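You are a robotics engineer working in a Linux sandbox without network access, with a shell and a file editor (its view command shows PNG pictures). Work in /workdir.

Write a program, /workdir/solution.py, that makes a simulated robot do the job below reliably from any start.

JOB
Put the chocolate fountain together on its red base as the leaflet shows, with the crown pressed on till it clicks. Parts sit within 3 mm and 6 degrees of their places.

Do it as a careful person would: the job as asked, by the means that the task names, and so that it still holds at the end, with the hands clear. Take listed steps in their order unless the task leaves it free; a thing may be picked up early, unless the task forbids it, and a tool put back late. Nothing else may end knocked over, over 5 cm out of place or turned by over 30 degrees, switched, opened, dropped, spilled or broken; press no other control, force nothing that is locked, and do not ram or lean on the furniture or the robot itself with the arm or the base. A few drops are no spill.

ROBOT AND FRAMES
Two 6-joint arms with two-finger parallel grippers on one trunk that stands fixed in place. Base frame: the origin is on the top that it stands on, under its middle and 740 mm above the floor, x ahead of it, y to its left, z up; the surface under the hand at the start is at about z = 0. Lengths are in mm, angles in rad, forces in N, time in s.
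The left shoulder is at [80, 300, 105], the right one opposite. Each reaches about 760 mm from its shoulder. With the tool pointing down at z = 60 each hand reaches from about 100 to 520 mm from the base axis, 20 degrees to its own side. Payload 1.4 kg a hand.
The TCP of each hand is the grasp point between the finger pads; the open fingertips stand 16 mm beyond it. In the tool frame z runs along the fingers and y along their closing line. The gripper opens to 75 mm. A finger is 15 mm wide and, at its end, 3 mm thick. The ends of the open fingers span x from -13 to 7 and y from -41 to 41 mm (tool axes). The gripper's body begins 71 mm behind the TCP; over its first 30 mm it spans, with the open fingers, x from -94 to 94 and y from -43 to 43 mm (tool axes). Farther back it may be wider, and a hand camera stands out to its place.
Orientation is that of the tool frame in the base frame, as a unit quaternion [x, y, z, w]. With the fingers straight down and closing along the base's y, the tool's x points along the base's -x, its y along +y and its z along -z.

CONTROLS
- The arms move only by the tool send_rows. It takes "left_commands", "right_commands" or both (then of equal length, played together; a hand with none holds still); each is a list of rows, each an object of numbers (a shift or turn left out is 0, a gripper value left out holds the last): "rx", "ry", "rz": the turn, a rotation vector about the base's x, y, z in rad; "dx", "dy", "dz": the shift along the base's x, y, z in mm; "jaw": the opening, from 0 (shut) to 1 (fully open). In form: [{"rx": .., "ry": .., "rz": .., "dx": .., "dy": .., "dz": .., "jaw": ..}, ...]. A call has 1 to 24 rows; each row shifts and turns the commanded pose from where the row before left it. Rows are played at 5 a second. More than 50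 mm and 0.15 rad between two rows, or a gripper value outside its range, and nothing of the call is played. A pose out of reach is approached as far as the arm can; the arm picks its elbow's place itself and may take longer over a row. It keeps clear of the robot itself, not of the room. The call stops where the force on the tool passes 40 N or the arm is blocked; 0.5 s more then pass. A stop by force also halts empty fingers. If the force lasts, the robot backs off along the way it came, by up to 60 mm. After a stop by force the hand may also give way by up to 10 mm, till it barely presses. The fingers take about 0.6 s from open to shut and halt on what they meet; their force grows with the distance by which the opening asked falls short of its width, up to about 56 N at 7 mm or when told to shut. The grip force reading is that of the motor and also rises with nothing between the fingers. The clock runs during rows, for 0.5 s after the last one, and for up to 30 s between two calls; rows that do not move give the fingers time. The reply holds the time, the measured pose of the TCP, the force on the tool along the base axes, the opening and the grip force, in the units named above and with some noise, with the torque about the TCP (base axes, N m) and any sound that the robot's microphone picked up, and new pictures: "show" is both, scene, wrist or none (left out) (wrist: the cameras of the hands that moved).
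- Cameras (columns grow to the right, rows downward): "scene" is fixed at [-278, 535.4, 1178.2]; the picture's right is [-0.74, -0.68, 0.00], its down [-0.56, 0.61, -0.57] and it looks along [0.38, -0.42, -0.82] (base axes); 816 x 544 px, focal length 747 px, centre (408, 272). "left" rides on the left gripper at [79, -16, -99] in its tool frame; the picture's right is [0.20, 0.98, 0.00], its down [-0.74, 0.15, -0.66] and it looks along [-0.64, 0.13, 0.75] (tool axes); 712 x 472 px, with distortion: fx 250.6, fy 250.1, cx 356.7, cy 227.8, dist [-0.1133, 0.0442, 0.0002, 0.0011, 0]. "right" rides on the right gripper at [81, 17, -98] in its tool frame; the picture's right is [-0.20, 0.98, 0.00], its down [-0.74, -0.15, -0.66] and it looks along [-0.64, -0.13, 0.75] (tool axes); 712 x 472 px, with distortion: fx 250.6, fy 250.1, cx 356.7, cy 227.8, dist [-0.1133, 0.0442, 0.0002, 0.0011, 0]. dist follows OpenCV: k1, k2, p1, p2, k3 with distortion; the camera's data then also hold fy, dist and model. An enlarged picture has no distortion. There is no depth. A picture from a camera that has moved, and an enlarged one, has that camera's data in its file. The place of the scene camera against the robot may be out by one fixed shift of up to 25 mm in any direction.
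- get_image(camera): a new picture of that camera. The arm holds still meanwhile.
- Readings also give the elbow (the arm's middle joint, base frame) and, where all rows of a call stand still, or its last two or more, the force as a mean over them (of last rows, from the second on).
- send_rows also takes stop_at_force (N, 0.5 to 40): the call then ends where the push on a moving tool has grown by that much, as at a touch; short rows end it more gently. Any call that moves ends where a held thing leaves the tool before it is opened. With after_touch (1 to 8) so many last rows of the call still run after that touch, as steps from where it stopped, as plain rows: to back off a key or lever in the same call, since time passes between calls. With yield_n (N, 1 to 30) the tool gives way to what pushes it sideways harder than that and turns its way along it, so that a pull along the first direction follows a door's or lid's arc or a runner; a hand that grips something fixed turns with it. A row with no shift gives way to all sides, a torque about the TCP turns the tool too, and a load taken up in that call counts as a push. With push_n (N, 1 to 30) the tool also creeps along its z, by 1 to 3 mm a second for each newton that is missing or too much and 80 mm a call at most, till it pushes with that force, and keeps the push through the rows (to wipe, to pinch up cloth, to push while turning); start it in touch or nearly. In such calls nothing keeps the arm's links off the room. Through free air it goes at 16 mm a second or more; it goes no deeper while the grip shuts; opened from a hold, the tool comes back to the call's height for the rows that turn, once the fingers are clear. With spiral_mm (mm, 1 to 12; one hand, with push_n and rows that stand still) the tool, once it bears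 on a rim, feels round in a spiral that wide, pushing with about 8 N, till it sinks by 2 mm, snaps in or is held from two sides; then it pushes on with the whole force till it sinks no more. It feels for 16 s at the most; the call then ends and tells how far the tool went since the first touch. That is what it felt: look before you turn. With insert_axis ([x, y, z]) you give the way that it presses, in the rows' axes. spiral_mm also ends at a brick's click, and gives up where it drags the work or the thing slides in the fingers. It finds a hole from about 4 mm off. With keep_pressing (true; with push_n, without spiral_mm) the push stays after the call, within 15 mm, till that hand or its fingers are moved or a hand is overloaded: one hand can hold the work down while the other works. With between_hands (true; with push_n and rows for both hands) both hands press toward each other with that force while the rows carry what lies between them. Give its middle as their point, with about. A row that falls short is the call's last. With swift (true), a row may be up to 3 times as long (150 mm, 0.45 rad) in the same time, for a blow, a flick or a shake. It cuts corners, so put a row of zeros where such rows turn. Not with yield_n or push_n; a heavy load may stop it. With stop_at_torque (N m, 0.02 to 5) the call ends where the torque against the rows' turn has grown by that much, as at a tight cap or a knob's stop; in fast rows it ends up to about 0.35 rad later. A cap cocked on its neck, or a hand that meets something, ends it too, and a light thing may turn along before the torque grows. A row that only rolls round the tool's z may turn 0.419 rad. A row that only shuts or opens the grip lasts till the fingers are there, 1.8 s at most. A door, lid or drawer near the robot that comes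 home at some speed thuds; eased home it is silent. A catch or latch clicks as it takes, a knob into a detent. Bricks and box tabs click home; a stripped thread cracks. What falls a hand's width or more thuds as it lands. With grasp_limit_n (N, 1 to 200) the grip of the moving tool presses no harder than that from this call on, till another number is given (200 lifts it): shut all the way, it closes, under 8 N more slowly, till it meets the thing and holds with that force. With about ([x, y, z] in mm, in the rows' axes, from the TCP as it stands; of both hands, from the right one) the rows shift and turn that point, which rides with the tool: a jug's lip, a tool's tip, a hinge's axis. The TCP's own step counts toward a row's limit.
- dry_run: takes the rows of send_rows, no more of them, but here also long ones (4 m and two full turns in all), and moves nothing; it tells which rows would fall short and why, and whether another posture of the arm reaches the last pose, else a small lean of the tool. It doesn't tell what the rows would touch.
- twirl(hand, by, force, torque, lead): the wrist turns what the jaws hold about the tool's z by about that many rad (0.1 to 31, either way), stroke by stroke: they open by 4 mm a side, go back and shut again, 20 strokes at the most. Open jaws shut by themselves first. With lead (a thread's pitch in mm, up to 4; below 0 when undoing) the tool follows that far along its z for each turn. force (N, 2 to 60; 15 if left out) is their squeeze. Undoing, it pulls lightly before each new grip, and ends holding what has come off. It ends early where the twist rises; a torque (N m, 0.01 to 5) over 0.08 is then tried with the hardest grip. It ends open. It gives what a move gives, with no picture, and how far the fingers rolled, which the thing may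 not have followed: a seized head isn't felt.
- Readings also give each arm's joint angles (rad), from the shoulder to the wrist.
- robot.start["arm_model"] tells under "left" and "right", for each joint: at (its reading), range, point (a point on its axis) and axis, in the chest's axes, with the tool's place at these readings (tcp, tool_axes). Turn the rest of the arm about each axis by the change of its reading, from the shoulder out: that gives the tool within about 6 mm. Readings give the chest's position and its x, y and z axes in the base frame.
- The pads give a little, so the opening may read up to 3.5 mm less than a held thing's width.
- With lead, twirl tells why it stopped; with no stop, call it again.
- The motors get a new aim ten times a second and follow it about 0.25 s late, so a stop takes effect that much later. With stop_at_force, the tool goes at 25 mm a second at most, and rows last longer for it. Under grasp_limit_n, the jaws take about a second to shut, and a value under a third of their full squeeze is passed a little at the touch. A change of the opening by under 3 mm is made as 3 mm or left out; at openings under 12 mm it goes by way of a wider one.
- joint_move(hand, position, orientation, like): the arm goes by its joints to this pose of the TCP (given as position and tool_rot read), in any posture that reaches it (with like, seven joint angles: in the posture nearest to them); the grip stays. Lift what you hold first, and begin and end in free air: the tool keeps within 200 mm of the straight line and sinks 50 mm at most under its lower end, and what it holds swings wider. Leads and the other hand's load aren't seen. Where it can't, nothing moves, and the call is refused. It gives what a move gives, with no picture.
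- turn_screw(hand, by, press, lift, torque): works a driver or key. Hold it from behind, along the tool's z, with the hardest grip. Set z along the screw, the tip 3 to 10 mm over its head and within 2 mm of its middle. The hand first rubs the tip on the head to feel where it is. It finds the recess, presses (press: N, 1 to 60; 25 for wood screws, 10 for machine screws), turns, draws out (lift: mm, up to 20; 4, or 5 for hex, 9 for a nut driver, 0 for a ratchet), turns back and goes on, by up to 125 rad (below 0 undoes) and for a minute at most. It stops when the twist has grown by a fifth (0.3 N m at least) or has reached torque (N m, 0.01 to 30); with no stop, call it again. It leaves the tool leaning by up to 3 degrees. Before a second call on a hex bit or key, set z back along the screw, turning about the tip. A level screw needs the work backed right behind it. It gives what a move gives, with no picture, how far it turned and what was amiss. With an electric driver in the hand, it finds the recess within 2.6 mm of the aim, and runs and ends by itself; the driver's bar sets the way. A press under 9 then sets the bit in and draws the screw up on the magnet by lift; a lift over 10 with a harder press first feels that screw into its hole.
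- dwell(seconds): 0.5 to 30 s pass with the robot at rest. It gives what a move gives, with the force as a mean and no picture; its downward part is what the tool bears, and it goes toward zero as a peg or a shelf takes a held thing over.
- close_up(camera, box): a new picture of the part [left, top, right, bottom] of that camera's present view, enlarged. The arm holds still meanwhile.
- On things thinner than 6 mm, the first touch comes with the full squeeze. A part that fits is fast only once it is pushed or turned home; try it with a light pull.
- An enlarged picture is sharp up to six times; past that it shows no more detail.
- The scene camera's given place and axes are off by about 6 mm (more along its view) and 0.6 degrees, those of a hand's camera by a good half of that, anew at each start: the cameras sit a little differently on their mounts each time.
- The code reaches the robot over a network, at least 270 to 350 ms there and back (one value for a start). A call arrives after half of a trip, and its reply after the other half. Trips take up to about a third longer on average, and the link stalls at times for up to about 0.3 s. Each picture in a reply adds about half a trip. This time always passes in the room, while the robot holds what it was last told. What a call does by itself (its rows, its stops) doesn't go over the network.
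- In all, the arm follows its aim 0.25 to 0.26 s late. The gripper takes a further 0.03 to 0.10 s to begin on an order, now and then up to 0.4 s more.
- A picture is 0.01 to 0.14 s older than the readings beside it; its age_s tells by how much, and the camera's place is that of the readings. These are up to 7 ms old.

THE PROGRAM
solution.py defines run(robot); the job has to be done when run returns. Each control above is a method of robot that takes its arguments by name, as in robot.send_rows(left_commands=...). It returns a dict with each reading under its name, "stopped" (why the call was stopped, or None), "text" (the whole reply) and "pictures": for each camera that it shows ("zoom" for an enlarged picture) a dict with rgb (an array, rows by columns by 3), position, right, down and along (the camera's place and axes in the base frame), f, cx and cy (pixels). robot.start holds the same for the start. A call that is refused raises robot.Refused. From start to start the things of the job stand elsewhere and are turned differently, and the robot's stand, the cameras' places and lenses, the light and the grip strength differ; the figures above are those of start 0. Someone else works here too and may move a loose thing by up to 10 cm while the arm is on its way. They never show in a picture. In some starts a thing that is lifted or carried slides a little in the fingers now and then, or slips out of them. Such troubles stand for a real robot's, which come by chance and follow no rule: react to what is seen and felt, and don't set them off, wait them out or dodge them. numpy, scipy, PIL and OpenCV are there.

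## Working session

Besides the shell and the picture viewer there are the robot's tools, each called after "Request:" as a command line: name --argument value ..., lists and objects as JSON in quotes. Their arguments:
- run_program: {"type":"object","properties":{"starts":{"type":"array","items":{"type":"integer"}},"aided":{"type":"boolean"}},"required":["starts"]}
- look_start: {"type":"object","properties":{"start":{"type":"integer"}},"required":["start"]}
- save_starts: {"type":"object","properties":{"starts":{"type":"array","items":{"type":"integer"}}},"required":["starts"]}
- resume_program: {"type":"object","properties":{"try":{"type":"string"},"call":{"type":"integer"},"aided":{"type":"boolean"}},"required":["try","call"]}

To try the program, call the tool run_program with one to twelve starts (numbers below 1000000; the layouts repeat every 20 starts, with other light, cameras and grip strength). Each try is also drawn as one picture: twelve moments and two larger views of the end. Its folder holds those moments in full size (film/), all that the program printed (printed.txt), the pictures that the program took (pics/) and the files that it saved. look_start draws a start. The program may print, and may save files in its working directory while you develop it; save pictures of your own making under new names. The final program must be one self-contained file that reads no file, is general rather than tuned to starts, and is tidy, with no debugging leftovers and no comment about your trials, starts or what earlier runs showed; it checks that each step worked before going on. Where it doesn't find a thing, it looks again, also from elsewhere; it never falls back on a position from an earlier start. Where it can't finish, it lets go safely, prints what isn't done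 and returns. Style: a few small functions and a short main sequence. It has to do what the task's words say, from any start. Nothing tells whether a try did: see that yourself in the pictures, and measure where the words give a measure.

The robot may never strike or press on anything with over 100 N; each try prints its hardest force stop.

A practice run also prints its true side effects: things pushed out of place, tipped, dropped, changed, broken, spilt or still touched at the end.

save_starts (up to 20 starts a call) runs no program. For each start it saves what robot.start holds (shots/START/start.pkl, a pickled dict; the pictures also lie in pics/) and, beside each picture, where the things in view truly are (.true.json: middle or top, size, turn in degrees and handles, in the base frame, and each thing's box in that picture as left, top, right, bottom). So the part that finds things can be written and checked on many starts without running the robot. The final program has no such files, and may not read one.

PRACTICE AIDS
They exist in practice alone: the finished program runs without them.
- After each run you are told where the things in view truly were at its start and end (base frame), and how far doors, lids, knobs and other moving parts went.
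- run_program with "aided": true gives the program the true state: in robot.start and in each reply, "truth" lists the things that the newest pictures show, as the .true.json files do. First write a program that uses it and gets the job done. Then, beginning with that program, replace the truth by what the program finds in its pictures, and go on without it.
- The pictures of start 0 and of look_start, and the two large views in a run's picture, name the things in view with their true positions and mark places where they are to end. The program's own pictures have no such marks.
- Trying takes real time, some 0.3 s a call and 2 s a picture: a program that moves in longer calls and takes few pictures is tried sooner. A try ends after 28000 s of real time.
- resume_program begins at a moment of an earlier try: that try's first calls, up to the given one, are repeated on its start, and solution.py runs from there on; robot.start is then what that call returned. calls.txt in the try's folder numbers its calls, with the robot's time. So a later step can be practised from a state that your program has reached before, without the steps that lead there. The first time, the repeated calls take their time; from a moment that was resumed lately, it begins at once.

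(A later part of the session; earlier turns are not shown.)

```bash
cd /workdir/dev; cat p4_world.py p5_plan.py
```

```text
# ---------------------------------------------------------------- what is where

Offer = namedtuple("Offer", "score part pose")


class Part:
    """A part's shape and its pose: in the base frame, or in the tool frame of the arm that holds it."""

    def __init__(self, name, shape, floor=TRAY_FLOOR, pose=None):
        self.name, self.shape, self.floor, self.pose = name, shape, floor, pose
        self.holder = self.index = self.carrier = self.origin = None
        self.floor_doubt, self.covered, self.clicked = 0.3, False, False

    @property
    def place(self):
        return self.holder.hand @ self.pose if self.holder else self.pose

    def rides_on(self, other):
        return self is other or self.carrier is not None and self.carrier.rides_on(other)


class World:
    """The filter. For each arm it holds joint offsets, a shift and the camera's mount; for each part a pose."""
    ARM_DOUBT = np.r_[0.7 * DEG, [1.3 * DEG] * 2, [2.5 * DEG] * 3, [5.0] * 3, [4.0] * 3, [0.3 * DEG] * 3]

    def __init__(self, robot, parts):
        self.robot, self.parts, self.base = robot, parts, parts[0]
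        self.arms = [Arm(robot, side, np.arange(15) + 15 * k) for k, side in enumerate(("left", "right"))]
        for k, part in enumerate(parts):
            part.index = np.arange(6) + 30 + 6 * k
        self.cov = np.diag(np.r_[self.ARM_DOUBT, self.ARM_DOUBT, np.ones(6 * len(parts))] ** 2)

    def known(self):
        return [part for part in self.parts if part.pose is not None]

    def missing(self):
        return [part for part in self.parts if part.pose is None]

    def stack(self):
        return [part for part in self.known() if part.rides_on(self.base)]

    def forget(self, part):
        """A part has gone from where it was; it may now be on the tray or on the table beside it."""
        part.pose = part.holder = part.carrier = None
        part.floor, part.floor_doubt = TRAY_FLOOR / 2, TRAY_FLOOR / 2

    def other(self, arm):
        return self.arms[arm is self.arms[0]]

    def shake(self, part, sigma):
        """Allow for a part having moved by about sigma in its own axes, together with all that it carries."""
        root = np.zeros((len(self.cov), 6))
        for rider in self.known():
            if rider.rides_on(part):
                root[rider.index] = lever((rider.pose - part.pose)[:3, 3], part.pose[:3, :3]) * sigma
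        self.cov = self.cov + root @ root.T

    def put(self, part, pose, sigma, holder=None, carrier=None):
        """Set a part's pose anew; it shares the error of its carrier."""
        part.pose, part.holder, part.carrier = pose, holder, carrier
        change = np.eye(len(self.cov))
        change[part.index] = 0
        if carrier:
            change[np.ix_(part.index, carrier.index)] = lever((pose - carrier.pose)[:3, 3])
        self.cov = change @ self.cov @ change.T
        self.shake(part, sigma)

    def influence(self, arm, part, T):
        """How each state moves a pose T that the arm's camera sees: of a part, or of the hand's own fingers."""
        S, seen = np.zeros((6, len(self.cov))), arm.mount[:3, :3].T
        S[:, arm.index[9:]] = -lever(T[:3, 3], seen)
        if part is None:
            return S
        to_camera = lever(np.zeros(3), arm.camera[:3, :3].T)
        S[:, part.index] = to_camera @ lever(np.zeros(3), part.holder.hand[:3, :3]) if part.holder else to_camera
        for mover, sign in ((arm, -1), (part.holder, 1)):
            if mover:
                J = mover.chain.jacobian(mover.q + mover.offsets, part.place[:3, 3] - mover.shift)[1]
                S[:, mover.index[:9]] += sign * to_camera @ np.hstack([J, np.eye(6, 3)])
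        return S

    def correct(self, change):
        for arm in self.arms:
            d = change[arm.index]
            arm.offsets, arm.shift, arm.mount = arm.offsets + d[:6], arm.shift + d[6:9], nudged(arm.mount, d[9:])
        for part in self.known():
            part.pose = nudged(part.pose, change[part.index])

    def seen_pose(self, arm, part):
        return inv(arm.mount) if part is None else inv(arm.camera) @ part.place

    def blockers(self, arm, part):
        """Everything else that may hide a part, or the fingers, with its pose in the camera's frame."""
        solids = [(other.shape, self.seen_pose(arm, other)) for other in self.known() if other is not part]
        for owner in self.arms if part else []:
            margin = 6 if owner is not arm else 0.7 if part is arm.load else 2
            solids += [(hull, inv(arm.camera) @ owner.hand) for hull in Fingers(owner.opening).solids(margin)]
        return solids

    def expect(self, arm, part):
        """A part's pose as the camera should see it, how the states move it, and its covariance."""
        T = self.seen_pose(arm, part)
        S = self.influence(arm, part, T)
        blur, depth = 0.05 + np.linalg.norm(T[:3, 3]) ** 2 / 3e5, np.r_[0.007 * T[:3, 3], 0, 0, 0]
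        noise = np.diag([blur] * 3 + [0.1 * DEG] * 3) ** 2 + np.outer(depth, depth) * (part is not None)
        return T, S, S @ self.cov @ S.T + noise

    def fit(self, arm, view, part):
        T, _, cov = self.expect(arm, part)
        shape = Fingers(arm.opening) if part is None else part.shape
        return best_fit(view, shape, T, cov, self.blockers(arm, part))

    def accept(self, arm, part, fit):
        T, S, cov = self.expect(arm, part)
        gain = self.cov @ S.T
        self.correct(gain @ np.linalg.solve(cov, twist_between(T, fit.pose)))
        self.cov = self.cov - gain @ np.linalg.solve(np.eye(6) + fit.information @ cov, fit.information) @ gain.T
        self.cov = (self.cov + self.cov.T) / 2

    def picture(self, arm, points=None):
        """A new picture from an arm's camera; given points, it is enlarged to hold just those."""
        if points is None:
            picture = self.robot.get_image(camera=arm.side)["pictures"][arm.side]
        else:
            box = arm.lens.box(moved(inv(arm.camera), points))
            picture = self.robot.close_up(camera=arm.side, box=box)["pictures"]["zoom"]
        view = View(picture)
        arm.reading = view.given @ inv(arm.given_mount)
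        for each in self.arms:
            way, index = np.minimum(each.travelled, 1.0) ** 0.7, each.index[:9]
            drift = np.r_[(0.01 + 0.1 * way.max() + 0.25 * way) * DEG, [0.03 + 0.8 * way.max()] * 3]
            self.cov[index, index] += drift ** 2
            each.travelled = np.zeros(6)
        return view

    def measure(self, arm, view, part):
        """Fit one part, or the fingers, and take the fit in if it is good."""
        fit = self.fit(arm, view, part)
        if fit is None or not fit.good():
            return None
        self.accept(arm, part, fit)
        return fit

    def observe(self, arm, view, parts=None):
        """Measure these parts, or all that are near, the largest in the picture first. Returns the good fits."""
        def extent(part):
            T = self.seen_pose(arm, part)
            return visible_outline(view, part.shape, T, [], 12)[0][2].sum() * (np.linalg.norm(T[:3, 3]) < 520)
        sizes = {part: extent(part) for part in parts or self.known() if not part.covered}
        order = sorted((part for part in sizes if sizes[part] > 4), key=sizes.get, reverse=True)
        fits = {part: self.measure(arm, view, part) for part in order}
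        return {part: fit for part, fit in fits.items() if fit}

    def seek(self, arm, view, part, sigma):
        """Measure a part that may have moved by about sigma. Nothing changes unless it is found."""
        cov = self.cov
        self.shake(part, sigma)
        found = self.measure(arm, view, part)
        self.cov = self.cov if found else cov
        return bool(found)

    def forget_absent(self, arm, view, seen):
        """Forget the loose parts that should be in plain view, but aren't among those seen nor close by."""
        for part in self.known():
            T = self.seen_pose(arm, part)
            loose = not (part in seen or part.holder or part.rides_on(self.base)) and np.linalg.norm(T[:3, 3]) < 330
            if loose and visible_outline(view, part.shape, T, self.blockers(arm, part))[1] > 0.8:
                if not self.seek(arm, view, part, spread(8, 1, 0.5, part.shape.loose_yaw)):
                    self.forget(part)

    def find_stack(self, arm, view):
        """Search a picture for a fountain that has been moved, by its basin or else its bare base."""
        stack = self.stack()
        probe, poses, cov = stack[:2][-1], [part.pose for part in stack], self.cov
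        for pose in likely_places(view, arm.camera, probe.shape, probe.pose[2, 3]):
            shift = frame(p=(pose - probe.pose)[:3, 3])
            for part in stack:
                part.pose = shift @ part.pose
            self.shake(self.base, spread(10, 0.3, 0.1))
            fit = self.fit(arm, view, probe)
            if fit and fit.good() and fit.likeness > 0.45:
                self.accept(arm, probe, fit)
                return True
            self.cov = cov
            for part, old in zip(stack, poses):
                part.pose = old
        return False

    def vacant(self, part, pose):
        return all(np.linalg.norm((other.pose - pose)[:2, 3]) > 0.7 * (other.shape.radius + part.shape.radius)
                   for other in self.known() if other is not part and not other.holder)

    def stand(self, arm, part, pose):
        """Put a part where a search with this arm's camera found it."""
        slack = 6 + 500 * np.sqrt(np.diag(self.cov)[arm.index[3]])
        self.put(part, pose, spread(slack, part.floor_doubt, 0.1, part.shape.loose_yaw))

    def try_place(self, arm, view, part, pose):
        """The fit of an unplaced part, were it standing about there, and the pose that this would give it."""
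        cov = self.cov
        self.stand(arm, part, pose)
        fit = self.fit(arm, view, part)
        part.pose, self.cov = None, cov
        if fit and fit.quality > 0.2 and fit.share > 0.55:
            return Offer(fit.likeness, part, upright(arm.camera @ fit.pose, part.floor))

    def discover(self, arm, view):
        """Search a picture for the parts whose place is unknown, and confirm each match in an enlarged one."""
        def wanted():
            return {part.shape: part for part in self.missing()[::-1]}
        offers = [self.try_place(arm, view, part, pose) for part in wanted().values()
                  for pose in likely_places(view, arm.camera, part.shape, part.floor) if self.vacant(part, pose)]
        offers = sorted((offer for offer in offers if offer and offer.score > 0.3), key=lambda offer: -offer.score)
        while offers:
            spot = offers[0].pose
            rivals = [offer for offer in offers if np.linalg.norm((offer.pose - spot)[:3, 3]) < 25]
            offers = [offer for offer in offers if np.linalg.norm((offer.pose - spot)[:3, 3]) >= 25]
            rivals = {offer.part.shape: offer.pose for offer in rivals[::-1]}
            if any(shape in TIERS for shape in rivals):
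                rivals = {shape: spot for shape in TIERS} | rivals
            rivals = {wanted()[shape]: pose for shape, pose in rivals.items() if shape in wanted()}
            if any(self.vacant(part, pose) for part, pose in rivals.items()):
                self.confirm(arm, rivals)

    def confirm(self, arm, rivals):
        """Decide in an enlarged picture which of these parts, if any, stands at its supposed pose."""
        view = self.picture(arm, np.vstack([moved(pose, part.shape.skin()) for part, pose in rivals.items()]))
        offers = [self.try_place(arm, view, part, pose) for part, pose in rivals.items()]
        best = max(filter(None, offers), key=lambda offer: offer.score, default=None)
        if best and best.score > 0.42 and self.vacant(best.part, best.pose):
            self.stand(arm, best.part, best.pose)
            if not self.measure(arm, view, best.part):
                best.part.pose = None


# ---------------------------------------------------------------- planning

Grasp = namedtuple("Grasp", "arm dip take_yaw give_yaw")
FINGERTIP = np.array([6.5, 0.0, 16.0])
# The gripper's body, its camera, and the camera's line of sight to the fingertips.
HAND_BALLS = np.array([[-42, 0, -125, 42], [-42, 0, -165, 45], [88, 0, -108, 30], [55, 0, -110, 20], [20, 0, -110, 20], [42, 0, -50, 0]]
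                      + [[x, y, -82, 23] for x in (-8, -42, -76) for y in (-42, 0, 42)], float)
FINGER_BALLS = np.array([[1, 2, 10, 8], [-5, 4, -8, 13], [-12, 8, -30, 19], [-42, 8, -42, 17], [-8, 13, -52, 17],
                         [-70, 13, -58, 15]], float)


def balls(arm, poses, q, opening):
    """The load, hand and arm as balls for each pose: centres, radii, and how many come before the arm's."""
    fingers = FINGER_BALLS + [0, opening / 2, 0, 0]
    load = [[*point, 3] for point in moved(arm.load.pose, arm.load.shape.skin())] if arm.load else np.zeros((0, 4))
    hand = np.vstack([load, HAND_BALLS, fingers, fingers * [1, -1, 1, 1]])
    joints = arm.chain.forward(q)[1] + arm.shift
    links = [joints[:, k] + t * (joints[:, k + 1] - joints[:, k]) for k in (1, 2) for t in np.linspace(0.2, 1, 5)]
    centres = np.concatenate([moved(poses, hand[:, :3]), np.stack(links + [joints[:, 4]], 1)], 1)
    return centres, np.r_[hand[:, 3], [40] * 11], len(hand)


def from_drum(P, centre, radius, top):
    """Signed distance from an upright cylinder that reaches down to the table."""
    out, up = np.linalg.norm(P[..., :2] - centre[:2], axis=-1) - radius, P[..., 2] - top
    return np.where((out > 0) & (up > 0), np.hypot(out, up), np.maximum(out, up))


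def clearance(world, arm, poses, opening, ignore=(), axes=3):
    """For each tool pose: the gap to everything else, and the room that the arm has left.

    With axes=2 the other arm is kept clear of at any height."""
    q, room = arm.postures(poses)
    P, radii, count = balls(arm, poses, q, opening)
    gaps = [from_drum(P, np.zeros(2), 45, 900), np.maximum(LEAFLET_FOOT + 0.35 * P[..., 2] - P[..., 0], P[..., 2] - 270),
            np.where(np.arange(len(radii)) < count, from_drum(P, arm.chain.foot, 55, 140), 99)]
    for part in world.known():
        if not part.holder and part not in ignore:
            gaps += [from_drum(P, part.pose[:3, 3], r, part.pose[2, 3] + z) for r, z in part.shape.drums]
    other = world.other(arm)
    if other not in ignore:
        centres, sizes, _ = balls(other, other.hand[None], other.q[None] + other.offsets, other.opening)
        gaps.append([(cdist(some[:, :axes], centres[0, :, :axes]) - sizes - 10).min(1) for some in P])
    return (np.min(gaps, 0) - radii).min(1), room


def polar(arm, T):
    """A pose as its bearing from the arm's foot and the pose with that bearing taken out."""
    bearing = np.arctan2(*(T[:3, 3] - arm.chain.foot)[1::-1])
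    return bearing, inv(frame(turn(bearing * UP), arm.chain.foot)) @ T


def swing(arm, bearing, local):
    return frame(turn(np.multiply.outer(bearing, UP)), arm.chain.foot) @ local


def waypoint(arm, end, reach, height):
    """A route's end lifted and brought within a range of reach, its fingers raised toward the level if the arm needs that."""
    place = frame(end[:3, :3], [np.clip(end[0, 3], *reach), 0, max(end[2, 3], height)])
    options = nudged(place, np.outer(np.arange(0, 36, 5) * DEG, np.r_[0, 0, 0, -end[:3, 1]]))
    own, *room = arm.postures(swing(arm, 0.0, np.concatenate([end[None], options])))[1]
    return options[np.minimum(room, min(own - 0.005, 0.08)).argmax()]


def routes(arm, A, B):
    """Ways from pose A to pose B, the plainest first: lift, draw in, swing round, reach out, lower."""
    (a, first), (b, last) = polar(arm, A), polar(arm, B)
    reaches = {(0, 999): 0, (0, 300): 140, (270, 320): 150, (0, 235): 155}
    for reach, height in sorted(product(reaches, (0, 170, 230, 275, 310, 345)), key=lambda way: reaches[way[0]] + way[1]):
        lift = min(height, 265 if reach[0] else 999)
        keys = [(a, first), (a, waypoint(arm, first, (0, 999), lift)), (a, waypoint(arm, first, reach, height)),
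                (b, waypoint(arm, last, reach, height)), (b, waypoint(arm, last, (0, 999), lift)), (b, last)]
        way = []
        for (p, P), (q, Q) in zip(keys, keys[1:]):
            length = np.linalg.norm(twist_between(P, Q) * np.repeat([1, 150], 3)) + 350 * abs(q - p)
            count = int(np.ceil(length / 22 - 0.01))
            way += [*swing(arm, np.linspace(p, q, count + 1)[1:], line(P, Q, count))] if count else []
        yield np.array(way or [B])


def travel(world, arm, goal):
    """Move the hand, with its load, to a pose by the plainest way that keeps clear."""
    ends = clearance(world, arm, np.array([arm.hand, goal]), arm.opening)
    best, chosen = -18, None
    for way in routes(arm, arm.hand, goal):
        gap, room = clearance(world, arm, way, arm.opening)
        gone = np.linalg.norm(way[:, None, :3, 3] - [arm.hand[:3, 3], goal[:3, 3]], axis=2)
        needed = np.minimum(25, (ends[0] - 2 + 0.1 * gone).min(1))
        score = min((gap - needed).min(), 300 * (room.min() - min(0.02, ends[1].min() - 0.01)))
        if score > best and arm.reaches(way):
            best, chosen = score, way
        if best >= 0:
            break
    if chosen is None:
        raise Trouble(f"the {arm.side} arm has no clear way")
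    stopped = arm.follow(chosen, pace=20 if arm.load else 30)
    if stopped and np.linalg.norm((goal - arm.hand)[:3, 3]) > 25:
        raise Trouble(f"the {arm.side} arm did not get there: {stopped}")


def outlook(arm, bearing, reach, height, dip):
    """A pose that faces away from the arm's foot; the bearing, in degrees, counts toward the other arm."""
    bearing = -bearing * DEG * np.sign(arm.chain.foot[1])
    return swing(arm, bearing, frame(hold(0.0, dip * DEG), [reach, 0, height]))


def park(world, arm):
    goal = outlook(arm, -35, 220, 290, 45)
    if np.linalg.norm((goal - arm.hand)[:3, 3]) > 30:
        travel(world, arm, goal)


def side_views(world, arm, target, across):
    """A few poses from which the hand's camera sees the target, as nearly as may be square to the direction across."""
    options = np.array(list(product((-1, 1), range(-45, 46, 15), (215, 255, 300, 350), range(-30, 31, 15), (36, 46))))
    side, askew, far, aside, dip = options.T
    bearing = across + (90 * side + askew) * DEG
    R = hold(bearing + aside * DEG, dip * DEG)
    eyes = np.column_stack([target[0] - far * np.cos(bearing), target[1] - far * np.sin(bearing),
                            150 + 0.55 * target[2] + 0 * far])
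    poses = frame(R, eyes - R @ arm.mount[:3, 3])
    gap, room = clearance(world, arm, poses, 75, axes=2)
    room = np.minimum(np.minimum(gap, 250 * room), 25)
    score = 3 * room - 0.4 * np.abs(askew) - 0.1 * far - 0.25 * np.abs(aside) - 0.3 * dip
    usable = room > 12
    for _ in range(3):
        if usable.any():
            best = np.where(usable, score, -np.inf).argmax()
            usable &= np.linalg.norm(eyes - eyes[best], axis=1) > 50
            yield poses[best]


def gripping(job, foot, yaw, dip):
    """The tool pose that grips the job's part where that stands upright on the point foot."""
    R = hold(yaw, dip)
    ahead = np.stack([np.cos(yaw), np.sin(yaw), 0 * yaw], -1)
    return frame(R, foot + job.grip * UP + 2.5 * ahead - R @ FINGERTIP)


def backed(T, back, up):
    """A tool pose drawn back on the level and lifted."""
    return frame(T[..., :3, :3], T[..., :3, 3] + up * UP - back * np.cross(T[..., :3, 1], UP))


def best_yaw(world, arm, job, dip, foot, offsets, ignore, shunned):
    """How good the best direction is from which to hold a part at a point, with the hand also backed off, and which."""
    aside = np.arange(-60, 61, 10) * DEG
    yaws = np.arctan2(*(foot - arm.chain.foot)[1::-1]) + aside
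    poses = np.array([backed(gripping(job, foot, yaws, dip), *offset) for offset in offsets])
    gap, room = clearance(world, arm, poses.reshape(-1, 4, 4), job.opening, [*ignore, world.other(arm)])
    room = np.minimum(gap, 200 * room + 3).reshape(len(offsets), -1).min(0)
    distrust = np.minimum(sum(1.5 + 3 * np.exp(-((yaws - yaw) / 0.25) ** 2) for yaw in shunned), 12)
    score = np.where(room < -4, -np.inf, np.interp(room, [-4, 14, 25], [-4, 14, 18])) - 6 * np.abs(aside) - distrust
    return score.max(), yaws[score.argmax()]


def choose_grasp(world, job, tried):
    """The arm, the dip and the directions for taking and placing a part that leave the most room and differ from those tried."""
    plans, carrier, stack = [], job.carrier.pose[:3, 3], world.stack()
    beside = stack if job.part.carrier else [job.part]
    for arm, (rank, dip) in product(world.arms, enumerate(np.array(job.dips) * DEG)):
        own = [grasp for grasp in tried if grasp.arm is arm]
        take = best_yaw(world, arm, job, dip, job.part.pose[:3, 3], [(0, 0), job.standoff, (0, 60)], beside,
                        [grasp.take_yaw for grasp in own])
        give = best_yaw(world, arm, job, dip, carrier + job.seat * UP, [(0, 0), (60, 0), (0, job.hover - job.seat)], stack,
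                        [grasp.give_yaw for grasp in own])
        span = sum(np.linalg.norm((p - arm.chain.foot)[:2]) for p in (carrier, job.part.pose[:3, 3]))
        grasp = Grasp(arm, dip, take[1], take[1] if job.part.carrier else give[1])
        plans.append((min(take[0], give[0]) - 3 * rank - span / 50, grasp))
    score, grasp = max(plans, key=lambda plan: plan[0])
    if score == -np.inf:
        raise Trouble(f"no room to take the {job.part.name}")
    return grasp
```

```bash
cd /workdir/dev; cat p1_geom.py; cat harness.py wrapper.py brief.sh
```

```text
"""Put the chocolate fountain together on its red base, in the leaflet's order.

Every part is round, so it is found and followed by fitting its outline in the hand cameras' pictures.
One Kalman filter holds the parts' poses together with the arms' and cameras' errors.
Lengths are in mm, angles in rad, poses are 4 x 4 matrices, twists are (shift, turn).
"""
from collections import namedtuple
from contextlib import suppress
from itertools import product

import cv2
import numpy as np
from scipy.spatial import ConvexHull
from scipy.spatial.distance import cdist
from scipy.spatial.transform import Rotation

DEG = np.pi / 180
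UP = np.array([0.0, 0.0, 1.0])
TRAY_FLOOR, LEAFLET_FOOT = 5.0, 455.0
WORK_AREA = np.array([[120.0, -600.0], [500.0, 740.0]])


class Trouble(Exception):
    """A step did not work."""


class Slipped(Trouble):
    """The held part has left the fingers."""


# ---------------------------------------------------------------- geometry

def unit(v):
    return v / np.maximum(np.linalg.norm(v, axis=-1, keepdims=True), 1e-9)


def frame(R=np.eye(3), p=(0, 0, 0)):
    R, p = np.asarray(R), np.asarray(p)
    T = np.zeros(np.broadcast_shapes(R.shape[:-2], p.shape[:-1]) + (4, 4))
    T[..., :3, :3], T[..., :3, 3], T[..., 3, 3] = R, p, 1
    return T


def inv(T):
    return np.linalg.inv(T)


def spun(T, D):
    return D @ np.swapaxes(T[..., :3, :3], -1, -2)


def moved(T, P):
    return spun(T, P) + T[..., None, :3, 3]


def turn(w):
    return Rotation.from_rotvec(w).as_matrix()


def nudged(T, twist):
    return frame(turn(twist[..., 3:]) @ T[..., :3, :3], T[..., :3, 3] + twist[..., :3])


def twist_between(A, B):
    R = B[..., :3, :3] @ np.swapaxes(A[..., :3, :3], -1, -2)
    return np.concatenate([B[..., :3, 3] - A[..., :3, 3], Rotation.from_matrix(R).as_rotvec()], -1)


def raised(T, height):
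    return T @ frame(p=height * UP)


def upright(T, height):
    """The pose T stood up straight at that height, with its turn about the vertical kept."""
    return frame(turn(np.arctan2(T[1, 0], T[0, 0]) * UP), [T[0, 3], T[1, 3], height])


def hold(yaw, dip):
    """Tool axes with the closing line level: the fingers point along yaw and dip below the horizon."""
    z = np.stack([np.cos(yaw) * np.cos(dip), np.sin(yaw) * np.cos(dip), -np.sin(dip) + 0 * yaw], -1)
    y = np.stack([-np.sin(yaw), np.cos(yaw), 0 * yaw], -1) + 0 * z
    return np.stack([np.cross(y, z), y, z], -1)


def line(A, B, count=12):
    return nudged(A, np.linspace(0, 1, count + 1)[1:, None] * twist_between(A, B))


def from_segment(P, a, b):
    """Distances of points from the stretch between a and b."""
    a, d = a[..., None, :], (b - a)[..., None, :]
    share = np.clip(((P - a) * d).sum(-1) / (d * d).sum(-1), 0, 1)
    return np.linalg.norm(P - a - share[..., None] * d, axis=-1)


def lever(offset, R=np.eye(3)):
    """Matrix that carries a twist given in axes R to the point that lies offset from its pivot."""
    return np.block([[R, np.cross(R.T, offset).T], [np.zeros((3, 3)), R]])


def spread(xy, z, tilt, yaw=0.0):
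    return np.array([xy, xy, z, tilt * DEG, tilt * DEG, yaw * DEG])


# ---------------------------------------------------------------- shapes

class Lathe:
    """A solid of revolution. Profile rows are (radius, height, how clearly that corner shows)."""
    turns, loose_yaw = [0.0], 0.1

    def __init__(self, colour, profile, tint=0.6):
        self.colour, self.tint = colour, tint
        self.r, self.z, self.crease = np.array(profile, float).T
        self.dr, self.dz = np.diff(self.r), np.diff(self.z)
        self.normal = unit(np.column_stack([self.dz, -self.dr]))
        self.radius, self.height = self.r.max(), self.z.max()
        self.middle = UP * self.height / 2
        self.drums = [(r, z) for r, z in zip(self.r, self.z) if not ((self.r >= r) & (self.z >= z) & (self.r + self.z > r + z)).any()]

    def outline(self, eye, step):
        """Points, directions and weights of the lines that an eye at that place would see."""
        far, bearing = np.hypot(*eye[:2]), np.arctan2(eye[1], eye[0])
        lines = [self.ring(i, far, eye[2], step) for i in range(1, len(self.r) - 1)]
        lines += [self.flank(i, far, eye[2], step, side) for i in range(len(self.dr)) for side in (-1, 1)]
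        P, D, W = map(np.concatenate, zip(*lines))
        R = turn(bearing * UP).T
        return P @ R, D @ R, W

    def ring(self, i, far, high, step):
        r, z, (before, after) = self.r[i], self.z[i], self.normal[i - 1:i + 1]
        count = int(np.clip(2 * np.pi * r / step, 10, 160))
        a = (np.arange(count) + 0.5) * 2 * np.pi / count
        faces = [n[0] * (far * np.cos(a) - r) + n[1] * (high - z) > 0 for n in (before, after)]
        convex = before[0] * after[1] > before[1] * after[0]
        W = np.where(faces[0] != faces[1], 1.0 * convex, self.crease[i] * faces[0])
        W = W * min(1, 2 * np.pi * r / step / count)
        c, s, W = np.cos(a[W > 0]), np.sin(a[W > 0]), W[W > 0]
        return np.column_stack([r * c, r * s, z + 0 * c]), np.column_stack([-s, c, 0 * c]), W

    def flank(self, i, far, high, step, side):
        out, up = self.normal[i]
        c = (self.r[i] - up * (high - self.z[i]) / max(out, 1e-6)) / far
        count = round(np.hypot(self.dr[i], self.dz[i]) / step) if out > 0.05 and abs(c) < 1 else 0
        t = (np.arange(count)[:, None] + 0.5) / max(count, 1)
        radial = np.array([c, side * np.sqrt(max(1 - c * c, 0)), 0])
        along = radial * self.dr[i] + UP * self.dz[i]
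        return radial * self.r[i] + UP * self.z[i] + t * along, unit(along) + 0 * t, np.ones(count)

    def hides(self, eye, P):
        """Which points lie behind this solid."""
        d, r0, z0, dr, dz = P - eye, self.r[:-1], self.z[:-1], self.dr, self.dz
        m, s = r0 * dz + dr * (eye[2] - z0), dr * d[:, 2:]
        A = (d[:, :2] ** 2).sum(1)[:, None] * dz * dz - s * s + 1e-12
        B = (d[:, :2] @ eye[:2])[:, None] * dz * dz - m * s
        square = B * B - A * (eye[:2] @ eye[:2] * dz * dz - m * m)
        t = (np.multiply.outer([-1, 1], np.sqrt(np.maximum(square, 0))) - B) / A
        x, y, z = (eye[k] + t * d[:, k:k + 1] for k in range(3))
        u = np.where(dz == 0, np.hypot(x, y) - r0, z - z0) / np.where(dz == 0, dr, dz)
        before = (t > 0) & (t < 1 - 1.5 / np.linalg.norm(d, axis=1)[:, None])
        return (((square > 0) | (dz == 0)) & before & (u >= 0) & (u <= 1)).any((0, 2))

    def distance(self, P):
        r, z = np.hypot(P[..., :1], P[..., 1:2]) - self.r[:-1], P[..., 2:] - self.z[:-1]
        u = np.clip((r * self.dr + z * self.dz) / (self.dr ** 2 + self.dz ** 2), 0, 1)
        return np.hypot(r - u * self.dr, z - u * self.dz).min(-1)

    def skin(self):
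        """Points spread over the outer surface."""
        heights = np.linspace(0, self.height, int(self.height / 15) + 2)
        top = self.z.argmax() + 1
        radii = [max(12, self.r[np.abs(self.z - z) < 9].max(initial=0), np.interp(z, self.z[1:top], self.r[1:top]))
                 for z in heights]
        return np.array([[r * np.cos(a), r * np.sin(a), z] for r, z in zip(radii, heights)
                         for a in np.linspace(0, 2 * np.pi, int(r / 5) + 4, endpoint=False)])


class Screw(Lathe):
    """A lathe shape with one right-handed flight round it."""
    FLIGHT, PITCH, THICK, FROM, TO = 11.45, 18.35, 1.3, 25.2, 154.5
    turns, loose_yaw = np.arange(4) * np.pi / 2, 25.0

    def __init__(self, colour, profile):
        super().__init__(colour, profile)
        self.drums = [(self.FLIGHT, self.height)]

    def outline(self, eye, step):
        count = int((self.TO - self.FROM) / self.PITCH * 2 * np.pi * self.FLIGHT / step / 1.3)
        z = np.linspace(self.FROM, self.TO, count)
        a, rise = 2 * np.pi * (z - self.FROM) / self.PITCH, self.PITCH / (2 * np.pi * self.FLIGHT)
        out, along = np.column_stack([np.cos(a), np.sin(a), 0 * a]), np.column_stack([-np.sin(a), np.cos(a), rise + 0 * a])
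        P = self.FLIGHT * out + z[:, None] * UP
        P[:, 2] -= self.THICK / 2 * np.sign(((eye - P) * out).sum(1) * ((eye - P) * np.cross(out, along)).sum(1))
        broadside = np.linalg.norm(np.cross(unit(eye - P), unit(along)), axis=1)
        core = super().outline(eye, step)
        weight = core[2] * np.where((core[0][:, 2] > self.FROM) & (core[0][:, 2] < self.TO), 0.3, 1)
        return np.vstack([core[0], P]), np.vstack([core[1], unit(along)]), np.r_[weight, 0.7 * broadside ** 2]


class Hull:
    """A convex solid, grown by a margin."""

    def __init__(self, points, margin):
        self.planes = ConvexHull(points).equations - [0, 0, 0, margin]

    def hides(self, eye, P):
        pace = (P - eye) @ self.planes[:, :3].T
        t = -(self.planes @ np.append(eye, 1)) / np.where(np.abs(pace) < 1e-9, 1e-9, pace)
        return np.where(pace < 0, t, 0).max(1) < np.where(pace > 0, t, 1).min(1).clip(None, 1)


class Fingers:
    """The two fingers at an opening, in the tool frame. Their outline tells where the hand camera sits."""
    EDGE = np.array([[6.6, 23.1, -48.4], [6.7, 7.4, -10.9], [6.4, 2.6, 16], [6.4, 0, 16], [-4.7, 0, 16],
                     [-18.2, 0.1, 1], [-37.2, 1.5, -20], [-51.9, 2.5, -36]])
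    SOLID = np.array([[7, 0, 16], [-5, 0, 16], [7, 3, 16], [7, 0, -66], [7, 24, -66], [7, 24, -48],
                      [-88, 0, -66], [-88, 24, -66]])
    colour, tint, middle = "dark", 0.0, np.zeros(3)

    def __init__(self, opening):
        self.sides = [(np.array([1, s, 1]), np.array([0, s * opening / 2, 0])) for s in (-1, 1)]

    def outline(self, eye, step):
        P, D = [], []
        for mirror, shift in self.sides:
            corners = self.EDGE * mirror + shift
            for a, b in zip(corners, corners[1:]):
                count = max(2, round(np.linalg.norm(b - a) / step))
                P += [a + (b - a) * (k + 0.5) / count for k in range(count)]
                D += [unit(b - a)] * count
        return np.array(P), np.array(D), np.ones(len(P))

    def hides(self, eye, P):
        return np.zeros(len(P), bool)

    def solids(self, margin):
        body = [[x, y, z] for x in (10, -94) for y in (-62, 62) for z in (-61, -200)]
        return [Hull(body, margin)] + [Hull(self.SOLID * m + s, margin) for m, s in self.sides]


def tier(radius):
    return Lathe("pale", [(18, 18, 0), (radius - 1.5, 0, 0), (radius, 0, 1), (radius - 2, 6, 0), (0.61 * radius + 8.25, 17, 0),
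                          (20.5, 24, 0.5), (20.5, 34, 1), (16.5, 34, 1), (16.5, 18, 1), (18, 18, 0)])


BASE = Lathe("red", [(0, 0, 0), (65.2, 0, 0), (73, 8, 0), (75, 12.6, 0), (73.6, 30.6, 0), (72, 52, 0), (64.3, 65.8, 0),
                     (62.6, 67.4, 0), (56, 68, 0), (56, 70, 1), (12, 70, 0.3), (12, 88, 0.3), (10, 90, 0.3),
                     (4, 90, 0.3), (4, 106, 0.3), (2, 108, 0.3), (0, 108, 0)], tint=0.1)
BASIN = Lathe("pale", [(12.3, 0, 0), (52.5, 0, 0), (61.3, 4.3, 0), (79.2, 34.1, 0), (84, 36, 1), (84, 38, 1),
                       (77.5, 38, 1), (59, 7, 0), (51, 4, 0), (16.7, 4, 0.3), (16.7, 18, 0.5), (15.2, 19.6, 0.5),
                       (12.3, 19.6, 1), (12.3, 0, 0)])
AUGER = Screw("pale", [(4.5, 0, 0), (10.6, 0, 1), (10.6, 21, 1), (4.5, 21, 0), (4.5, 164.5, 0.5), (0, 164.5, 0)])
TOWER = Lathe("pale", [(17, 0, 0), (21.6, 0, 1), (21.6, 64.3, 0.5), (20.5, 65.3, 0.5), (16, 65.3, 0.5),
                       (16, 188, 0.5), (14.5, 190, 0.5), (12.7, 190, 1), (12.7, 66, 0)])
SLEEVE = Lathe("red", [(16.4, 0, 0), (19.9, 0, 0), (20.6, 0.7, 0.3), (20.6, 30, 1), (16.4, 30, 1), (16.4, 0, 0)], tint=0.9)
CROWN = Lathe("pale", [(16.5, 0, 0), (20.5, 0, 1), (20.5, 17, 0), (27, 26, 0.3), (27, 30, 1), (24.9, 30, 1),
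                       (18, 19.5, 0.5), (12, 19.5, 1), (12, 17, 0.5), (16.5, 17, 0), (16.5, 0, 0)])
TIERS = LARGE, MIDDLE, SMALL = tier(58), tier(48), tier(39)

"""dev wrapper: logs calls, fits and snapshots"""
import sys, pickle, time, traceback, os, copy
sys.path.insert(0,'/workdir/dev')
import numpy as np
import sol as S
np.set_printoptions(precision=1,suppress=True,linewidth=220)
LOG=open('log.txt','w'); REC=[]; CALLS=[]; ST=dict(call=0,pic=0,t=0.0)
def say(*a): print(f"[{ST['call']}]",*a,file=LOG,flush=True)
class Spy:
    def __init__(s,r): s._r=r; s.start=r.start; s.Refused=r.Refused
    def __getattr__(s,n):
        f=getattr(s._r,n)
        def g(**k):
            ST['call']+=1; r=f(**k); ST['pic']+=len(r.get('pictures') or {})
            CALLS.append((ST['call'],n,k,{a:b for a,b in r.items() if a!='pictures'}))
            if ST['call']==1: say(list(r))
            if r.get('stopped'): say('STOPPED',r['stopped'])
            for l in r.get('text','').split('\n'):
                if any(w in l.lower() for w in ('out of reach','sound','click','thud','heard','slip','left the')): say('TEXT',l)
            return r
        return g
    def __getstate__(s): return {}
    def __setstate__(s,d): s.__dict__['_r']=None
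def desc(f): return 'None' if not f or not f.quality else f'q{f.quality:.2f} n{f.support:.0f} t{f.tint:.2f} s{f.surprise:.0f} sh{f.share:.2f}'
def wrap(o,n,before=None,after=None):
    f=getattr(o,n)
    def g(*a,**k):
        c=before(*a,**k) if before else None
        r=f(*a,**k)
        if after: after(r,c,*a,**k)
        return r
    setattr(o,n,g)
def sc(t): return np.asarray(t)*[1,1,1,57.3,57.3,57.3]
def b_fit(W,arm,view,part):
    T,_,cov=W.expect(arm,part); return dict(pic=ST['pic'],call=ST['call'],name=part.name if part else 'fingers',shape=part.shape if part else S.Fingers(arm.opening),T0=T,cov=cov,others=W.blockers(arm,part),cam=arm.camera,held=bool(part and part.holder),side=arm.side,q=arm.q,mount=arm.mount)
def a_fit(f,c,W,arm,view,part):
    c['fit']=f; REC.append(c)
    if f and f.quality:
        d=S.twist_between(c['T0'],f.pose); R=arm.camera[:3,:3]; h=S.unit(R[:,2]*[1,1,0]); B=np.array([h,np.cross(S.UP,h),S.UP])@R
        say(f"    fit p{ST['pic']} {arm.side[0]} {c['name']}{'*' if c['held'] else ''} {desc(f)} {'ok' if f.good() else 'BAD'} d",sc(np.r_[B@d[:3],B@d[3:]]),'sd',np.sqrt(np.diag(B@c['cov'][:3,:3]@B.T)),'at',(arm.camera@f.pose)[:3,3])
wrap(S.World,'fit',b_fit,a_fit)
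TR=dict(t=None)
def truth_of(part):
    t=None
    for c in CALLS[::-1][:1]: t=c[3].get('truth')
    if not t: return ''
    key=[k for k in ('base','basin','auger','large','middle','small','sleeve','crown','tower') if k in part.name][0]
    c=[x for x in t if key in x['name'] and 'tray' not in x['name']]
    if not c: return ''
    x=min(c,key=lambda x:np.linalg.norm(np.array(x['centre'])-part.place[:3,3]))
    return f"{key} {x['centre']} z{x['foot_top_z'][0]:.0f} t{x['tilt']}"
def rel(F):
    T=S.inv(F.job.carrier.pose)@F.job.part.place; p=S.inv(F.job.carrier.pose)@F.arm.hand@np.append(F.point,1)
    B=(S.turn(-F.yaw*S.UP)@F.job.carrier.pose[:3,:3])[:2,:2]; H=S.turn(-F.yaw*S.UP)
    l=S.twist_between(F.arm.aim,F.arm.reading)
    return f"h {T[2,3]:.1f} off {B@p[:2]} tilt {B@T[:2,2]*57.3} lag {H@l[:3]} F {H@F.arm.force}"
wrap(S.Fitting,'lower',None,lambda r,c,F,*a:say('  lowered',a,r,rel(F)))
wrap(S.Fitting,'align',None,lambda r,c,F,*a:say('  aligned',a,F.bias if F.bias.any() else '',rel(F)))
wrap(S.Fitting,'look',lambda F:rel(F).split(' lag')[0],lambda r,c,F:say('  look',c,'->',rel(F).split(' lag')[0],truth_of(F.job.part),truth_of(F.job.carrier)))
wrap(S.Arm,'giving',lambda a,f,p:say('     giving',f[2],'F',a.force) if abs(f[2]) in (2.5,5) else None)
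wrap(S.Fitting,'step',None,lambda r,c,F,*a:say('     step',rel(F)))
wrap(S.Fitting,'press',None,lambda r,c,F,*a:say('  PRESS',r,rel(F)))
def a_side(r,c,W,arm,target,across):
    if r is None: say('  NO side view'); return
    e=(r@arm.mount)[:3,3]; d=target-e; say('  side view',arm.side,e,'far %.0f angle %.0f'%(np.hypot(*d[:2]),(np.arctan2(d[1],d[0])-across)*57.3))
_sv=S.side_views
def side_views(W,arm,target,across):
    n=0
    for r in _sv(W,arm,target,across): n+=1; a_side(r,None,W,arm,target,across); yield r
    say('  NO side view',n)
S.side_views=side_views
wrap(S.Arm,'reaches',None,lambda r,c,arm,poses: None if r else say('PRINT dry run refuses',arm.side,poses[-1][:3,3],CALLS[-1][3]['text'][:200].split('(',1)[-1]))
wrap(S.Arm,'jaws',None,lambda r,c,arm,*a,**k: say('  jaws',arm.side,a,'->',arm.opening,CALLS[-1][3].get(arm.side+'_grip_force')))
wrap(S,'choose_grasp',None,lambda r,c,W,job,*a: say('plan',job.part.name,r[0].side,np.array(r[1:])*57.3,job.part.pose[:3,3]))
wrap(S,'travel',None,lambda r,c,W,arm,goal,*a: say('  travelled',arm.side,goal[:3,3],'miss',(arm.hand-goal)[:3,3]))
def a_letgo(r,c,F):
    job=F.job
    if job.part.pose is None: say('LEFT',job.part.name,'lost'); return
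    T=S.inv(job.carrier.pose)@job.part.pose; say('LEFT',job.part.name,S.seated(job),'rel',T[:3,3],'tilt',T[:2,2]*57.3,'world',job.part.pose[:3,3],job.part.pose[:2,2]*57.3)
wrap(S,'leave',None,a_letgo)
wrap(S.Fitting,'watch',None,lambda r,c,F:None if r else say('PRINT watch failed'))
wrap(S,'take',None,lambda r,c,W,job,g: say('TAKE',job.part.name,g.arm.opening,job.part.pose[:3,3],job.part.place[:2,2]*57.3))
wrap(S,'check_hold',None,lambda r,c,W,job: say(' HOLD',job.part.holder.opening,job.part.pose[:3,3],job.part.place[:3,3],job.part.place[:2,2]*57.3))
wrap(S,'put_back',lambda *a:say('PUTBACK'))
wrap(S.World,'forget',lambda W,p:say('FORGET',p.name,p.place[:3,3] if p.pose is not None else None))
wrap(S.World,'find_stack',None,lambda r,c,W,*a:say('FINDSTACK',r,W.base.pose[:3,3]))
wrap(S.World,'confirm',lambda W,*a:W.missing(),lambda r,c,W,*a:[say('FOUND',p.name,p.pose[:3,3]) for p in c if p.pose is not None])
def loud(*a): say('PRINT',*a); print(f"[{ST['call']}]",*a)
S.print=loud
def snap(tag,*objs):
    pickle.dump((ST['call'],objs),open(f'snap_{tag}.pkl','wb')); say('SNAP',tag)
def b_assemble(W,job): snap(W.parts.index(job.part),W,ST['jobs'])
wrap(S,'assemble',b_assemble)
def a_leaflet(r,c): ST['jobs']=r[1]
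wrap(S,'leaflet',None,a_leaflet)
SHAPES={n:getattr(S,n) for n in 'BASE BASIN AUGER TOWER SLEEVE CROWN LARGE MIDDLE SMALL'.split()}
def restore(path,robot):
    call,objs=pickle.load(open(path,'rb')); W=objs[0]; W.robot=robot
    for a in W.arms: a.robot=robot
    base,jobs=S.leaflet()
    W.base=W.parts[0]
    for p in W.parts: p.__dict__.setdefault('clicked',False); p.__dict__.setdefault('origin',None)
    for p,n in zip(W.parts,[base]+[j.part for j in jobs]): p.shape=n.shape
    jobs=[j._replace(part=W.parts[k+1],carrier=W.parts[0] if j.carrier is base else W.parts[3]) for k,j in enumerate(jobs)]
    ST['jobs']=jobs; ST['call']=call
    return W,jobs,objs[2:]
def go(robot,main=None):
    t=time.time(); c=time.process_time()
    try: (main or S.run)(Spy(robot))
    except Exception as e:
        say(traceback.format_exc()); print('FAILED',repr(e)[:200])
    finally:
        pickle.dump((REC,CALLS),open('rec.pkl','wb')); print('real',round(time.time()-t),'cpu',round(time.process_time()-c),'pics',ST['pic'])
import sys; sys.path.insert(0,'/workdir/dev')
import harness
def run(robot): harness.go(robot)
#!/bin/bash
# brief.sh RUNDIR : short story of a run
awk '/aligned/{n++} /^\[[0-9]+\] (LEFT)/{print $0, "entries", n; n=0; next} /^\[[0-9]+\] +(FORGET|PRINT|PUTBACK|STOPPED|TEXT|FINDSTACK|NO side|plan|PRESS)/{print} /FOUND/{if(f)print} /plan/{f=1} /Traceback|Error/{print}' $1/log.txt | cut -c1-${2:-150}
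```

```bash
cd /workdir/dev; cat p2_view.py; ls ../runs | tail -40
```

```text
# ---------------------------------------------------------------- pictures

class View:
    """One picture, with the camera's lens and what is measured in it."""

    def __init__(self, picture):
        self.rgb = picture["rgb"]
        self.image = cv2.GaussianBlur(22 * np.sqrt(self.rgb.astype(np.float32) + 12), (0, 0), 0.8)
        self.focal = np.array([picture["f"], picture.get("fy", picture["f"])])
        self.centre = np.array([picture["cx"], picture["cy"]])
        self.distortion = picture.get("dist", np.zeros(5))
        self.size = np.array(self.rgb.shape[1::-1])
        axes = np.column_stack([picture["right"], picture["down"], picture["along"]])
        self.given = frame(Rotation.from_matrix(axes).as_matrix(), picture["position"])
        self.maps = {}

    def project(self, P):
        k1, k2, p1, p2, _ = self.distortion
        depth = np.maximum(P[..., 2], 1.0)
        a, b = P[..., 0] / depth, P[..., 1] / depth
        r2 = np.minimum(a * a + b * b, 4)
        gain = 1 + r2 * (k1 + k2 * r2) + 2 * (p1 * b + p2 * a)
        return np.stack([a * gain + p2 * r2, b * gain + p1 * r2], -1) * self.focal + self.centre

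    def trace(self, P, D):
        """Pixels of outline points given in the camera's frame, and the normals there."""
        uv = self.project(P)
        along = unit(self.project(P + 0.05 * D) - uv)
        return uv, along[..., ::-1] * [-1, 1]

    def inside(self, uv):
        return ((uv > 3) & (uv < self.size - 4)).all(-1)

    def box(self, P):
        """A box in the picture's proportions round points given in the camera's frame."""
        uv = np.clip(self.project(P), 0, self.size)
        low, high = uv.min(0) - 9, uv.max(0) + 9
        half = self.size / 2 * np.clip(((high - low) / self.size).max(), 1 / 5, 1)
        middle = np.clip((low + high) / 2, half, self.size - half)
        return [int(round(x)) for x in (*(middle - half), *(middle + half))]

    def pixels(self, uv):
        ij = np.clip(np.round(uv), 0, self.size - 1).astype(int)
        return ij[..., 1], ij[..., 0]

    def sample(self, uv):
        return cv2.remap(self.image, uv.astype(np.float32), None, cv2.INTER_LINEAR, borderMode=cv2.BORDER_REPLICATE)

    def colour(self, name):
        if name not in self.maps:
            r, g, b = np.moveaxis(cv2.GaussianBlur(self.rgb.astype(np.float32), (0, 0), 1.2) + 4, 2, 0)
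            self.maps["red"] = np.clip(2 * (r / (g + b) - 0.95), 0, 1)
            self.maps["pale"] = np.clip(2 - np.abs(np.log(r / g)) / 0.11, 0, 1) * np.clip(g / 30 - 1, 0, 1)
            self.maps["dark"] = np.clip(2 - g / 70, 0, 1)
        return self.maps[name]

    def edge_map(self, slack):
        """For 8 directions: how much of an edge lies within slack pixels, beyond what clutter would give."""
        if slack not in self.maps:
            gx, gy = (cv2.Sobel(self.image, -1, *d, scale=1 / 8) for d in ((1, 0), (0, 1)))
            xx, yy, xy = (gx * gx).sum(2), (gy * gy).sum(2), (gx * gy).sum(2)
            slope, angle = np.sqrt(xx + yy), np.arctan2(2 * xy, xx - yy)
            ridge = np.clip(2 * slope / (cv2.blur(slope, (7, 7)) + 1) - 1.6, 0, 1) * slope / (slope + 4)
            disc = cv2.getStructuringElement(cv2.MORPH_ELLIPSE, (2 * slack + 1,) * 2)
            layers = []
            for k in range(8):
                layer = cv2.dilate(ridge * np.clip(2 * np.cos(angle - k * np.pi / 4) - 0.8, 0, 1), disc)
                layer = cv2.GaussianBlur(layer, (0, 0), 0.5 + slack / 2)
                layers.append(layer - 0.7 * cv2.blur(layer, (12 * slack + 19,) * 2))
            self.maps[slack] = np.stack(layers, -1)
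        return self.maps[slack]

    def tint(self, shape, T, P, size=0.7):
        """Share of the shape's own colour along its outline drawn at another size, for one pose or many."""
        uv = self.project(moved(T, size * P[::3] + (1 - size) * shape.middle))
        return (self.colour(shape.colour)[self.pixels(uv)] * self.inside(uv)).mean(-1)

    def likeness(self, shape, T, outline, slack):
        """Rough score of an outline at many poses."""
        P, D, W = outline
        uv, n = self.trace(moved(T, P), spun(T, D))
        direction = np.round(np.arctan2(n[..., 1], n[..., 0]) * 8 / np.pi).astype(int) % 8
        edges = self.edge_map(slack)[(*self.pixels(uv), direction)] * self.inside(uv)
        return edges @ W / W.sum() + 0.3 * np.minimum(self.tint(shape, T, P), 0.6)

    def nearest_edges(self, uv, n, reach):
        """Offset along n of the best colour step near each pixel, and how clear that step is."""
        s = 0.5 * np.arange(-int(2 * reach) - 3, int(2 * reach) + 4)
        across, along = uv[:, None] + s[:, None] * n[:, None], n[:, None, ::-1] * [1, -1]
        left, mid, right = (self.sample(across + k * along) for k in (-2, 0, 2))
        mean = (left + mid + right) / 3
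        step = np.linalg.norm(mean[:, 2:] - mean[:, :-2], axis=2)
        askew = np.linalg.norm(right - left, axis=2)[:, 2:-2] / 4
        low, top, high, s = step[:, :-2], step[:, 1:-1], step[:, 2:], s[2:-2]
        clear = top ** 2 / (top ** 2 + 12 + 8 * askew ** 2) * ((top >= low) & (top > high))
        best = np.arange(len(uv)), (clear * top ** 0.25 * np.exp(-(s / reach) ** 2)).argmax(1)
        shift = 0.25 * (high - low)[best] / np.maximum((2 * top - low - high)[best], 1e-6)
        return s[best[1]] + shift.clip(-0.5, 0.5), clear[best]


def visible_outline(view, shape, T, others, spacing=5):
    """Outline of a shape at pose T in the camera's frame, without what is hidden; also the share that shows."""
    eye = inv(T)[:3, 3]
    P, D, W = shape.outline(eye, spacing * np.linalg.norm(eye - shape.middle) / view.focal[0])
    shows = ~shape.hides(eye, P)
    whole, seen = W[shows].sum(), moved(T, P)
    shows &= view.inside(view.project(seen)) & (seen[:, 2] > 20)
    for solid, place in others:
        back = inv(place)
        shows[shows] = ~solid.hides(back[:3, 3], moved(back, seen[shows]))
    return (P[shows], D[shows], W[shows]), W[shows].sum() / max(whole, 1)


def thinned(outline, count):
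    keep = np.unique(np.linspace(0, len(outline[0]) - 1, count).astype(int))
    return tuple(a[keep] for a in outline)


def pixel_rates(view, T, outline):
    """Pixels and normals of an outline, and how far it moves along them for each component of a twist."""
    P = moved(T, outline[0])
    uv, n = view.trace(P, spun(T, outline[1]))
    G = np.stack([((view.project(P + 0.05 * e) - uv) * n).sum(1) / 0.05 for e in np.eye(3)], 1)
    return uv, n, np.hstack([G, np.cross(P - T[:3, 3], G)])


def rough_guesses(view, shape, T, cov, outline):
    """A few likely twists of the pose T, from random trials drawn ever closer round the best ones."""
    outline = thinned(outline, 110)
    rates = pixel_rates(view, T, outline)[2]
    motion, prior = rates.T @ rates / len(rates), np.linalg.inv(cov)
    blur = 2 * np.sqrt(np.trace(motion @ cov))
    guesses, random = np.zeros((1, 6)), np.random.default_rng(0)
    while blur > 0.8:
        count = 2500 if blur > 16 else 600
        root = np.linalg.cholesky(np.linalg.inv(0.7 * prior + motion / blur ** 2))
        trials = np.resize(guesses, (count, 6)) + random.normal(size=(count, 6)) @ root.T
        trials[:len(guesses)] = guesses
        score = view.likeness(shape, nudged(T, trials), outline, 4 if blur > 8 else 2 if blur > 2.5 else 1)
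        score -= 0.002 * ((trials @ prior) * trials).sum(1)
        guesses, blur = trials[np.argsort(-score)[:12]], min(blur * 0.55, 15) if blur < 60 else blur * 0.4
    distinct = [guesses[0]]
    for guess in [*guesses[1:], np.zeros(6)]:
        if min(np.abs(rates @ (guess - other)).mean() for other in distinct) > 1.0:
            distinct.append(guess)
    return distinct[:3]


class Fit:
    """A shape's pose in the camera's frame, drawn onto the picture's edges from a first guess."""

    def __init__(self, view, shape, T, cov, others, twist):
        prior, self.quality, self.merit = np.linalg.inv(cov), 0.0, -1.0
        scale = view.focal[0] / np.linalg.norm(moved(T, shape.middle[None]))
        grain = np.hypot(0.6, 0.15 * scale)
        for k, reach in enumerate(grain * np.array([6, 5, 4, 3, 3, 2.5, 2.5])):
            self.pose = nudged(T, twist)
            if k in (0, 3):
                outline, self.share = visible_outline(view, shape, self.pose, others, 4)
            if len(outline[0]) < 10:
                return
            uv, n, rates = pixel_rates(view, self.pose, outline)
            offset, clear = view.nearest_edges(uv, n, reach)
            weight = outline[2] * clear / (1 + (offset / (0.45 * reach)) ** 2) ** 2
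            trust = weight * min(1, 50 / outline[2].sum()) / (0.8 * grain) ** 2
            self.information = rates.T @ (rates * trust[:, None])
            twist = twist + np.linalg.solve(self.information + prior, rates.T @ (trust * offset) - prior @ twist)
        self.pose, self.support = nudged(T, twist), weight.sum()
        self.tint = view.tint(shape, self.pose, outline[0])
        self.quality = self.support / outline[2].sum() + 0.1 * (shape.colour == "red" and self.tint > 0.85)
        self.surprise = twist @ prior @ twist
        self.merit = self.quality + 0.3 * min(self.tint, 0.4) - 0.004 * self.surprise
        self.likeness = self.quality + 0.5 * min(self.tint - shape.tint, 0)

    def good(self):
        return self.quality > 0.3 and self.support > 8 and self.surprise < 40


def best_fit(view, shape, T, cov, others):
    """The best fit near pose T, or None if the shape is not in view there."""
    outline, _ = visible_outline(view, shape, T, others)
    if outline[2].sum() < 12:
        return None
    fits = [Fit(view, shape, T, cov, others, twist) for twist in rough_guesses(view, shape, T, cov, outline)]
    return max(fits, key=lambda fit: fit.merit)


def likely_places(view, camera, shape, height, count=4):
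    """Poses in the work area at which the shape, upright at that height, best matches the picture."""
    eye, back = camera[:3, 3], inv(camera)
    poses, scores = [np.zeros((0, 4, 4))], [[]]
    for far in np.arange(max(70, shape.radius + 20), 520, 4.0):
        a = np.arange(-np.pi, np.pi, 3.5 / far)
        places = np.column_stack([eye[0] - far * np.cos(a), eye[1] - far * np.sin(a), height + 0 * a])
        middle = moved(back, places + shape.middle)
        ok = view.inside(view.project(middle)) & (middle[:, 2] > 40) & in_work_area(places)
        for yaw in shape.turns if ok.any() else []:
            local = np.array([far * np.cos(yaw), -far * np.sin(yaw), eye[2] - height])
            P, D, W = shape.outline(local, 4 * np.linalg.norm(local) / view.focal[0])
            shows = ~shape.hides(local, P)
            poses.append(frame(turn((a[ok, None] + yaw) * UP), places[ok]))
            scores.append(view.likeness(shape, back @ poses[-1], thinned((P[shows], D[shows], W[shows]), 70), 2))
    poses, best = np.concatenate(poses)[np.argsort(-np.concatenate(scores))], []
    while len(poses) and len(best) < count:
        best.append(poses[0])
        poses = poses[np.linalg.norm(poses[:, :3, 3] - poses[0, :3, 3], axis=1) > 30]
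    return best


def in_work_area(P):
    return ((P[..., :2] > WORK_AREA[0]) & (P[..., :2] < WORK_AREA[1])).all(-1)

007_start26
007_start29
007_start33
008_start40
008_start42
008_start45
009_start8
010_start8
011_start8
012_start8
013_start8
014_start101
014_start102
014_start105
015_start103
015_start104
015_start106
015_start107
015_start108
015_start109
015_start110
015_start111
015_start113
015_start115
015_start117
015_start122
016_start15
016_start3
017_start200
017_start202
017_start203
017_start204
017_start206
017_start210
017_start212
017_start213
017_start214
017_start215
017_start218
017_start219
```

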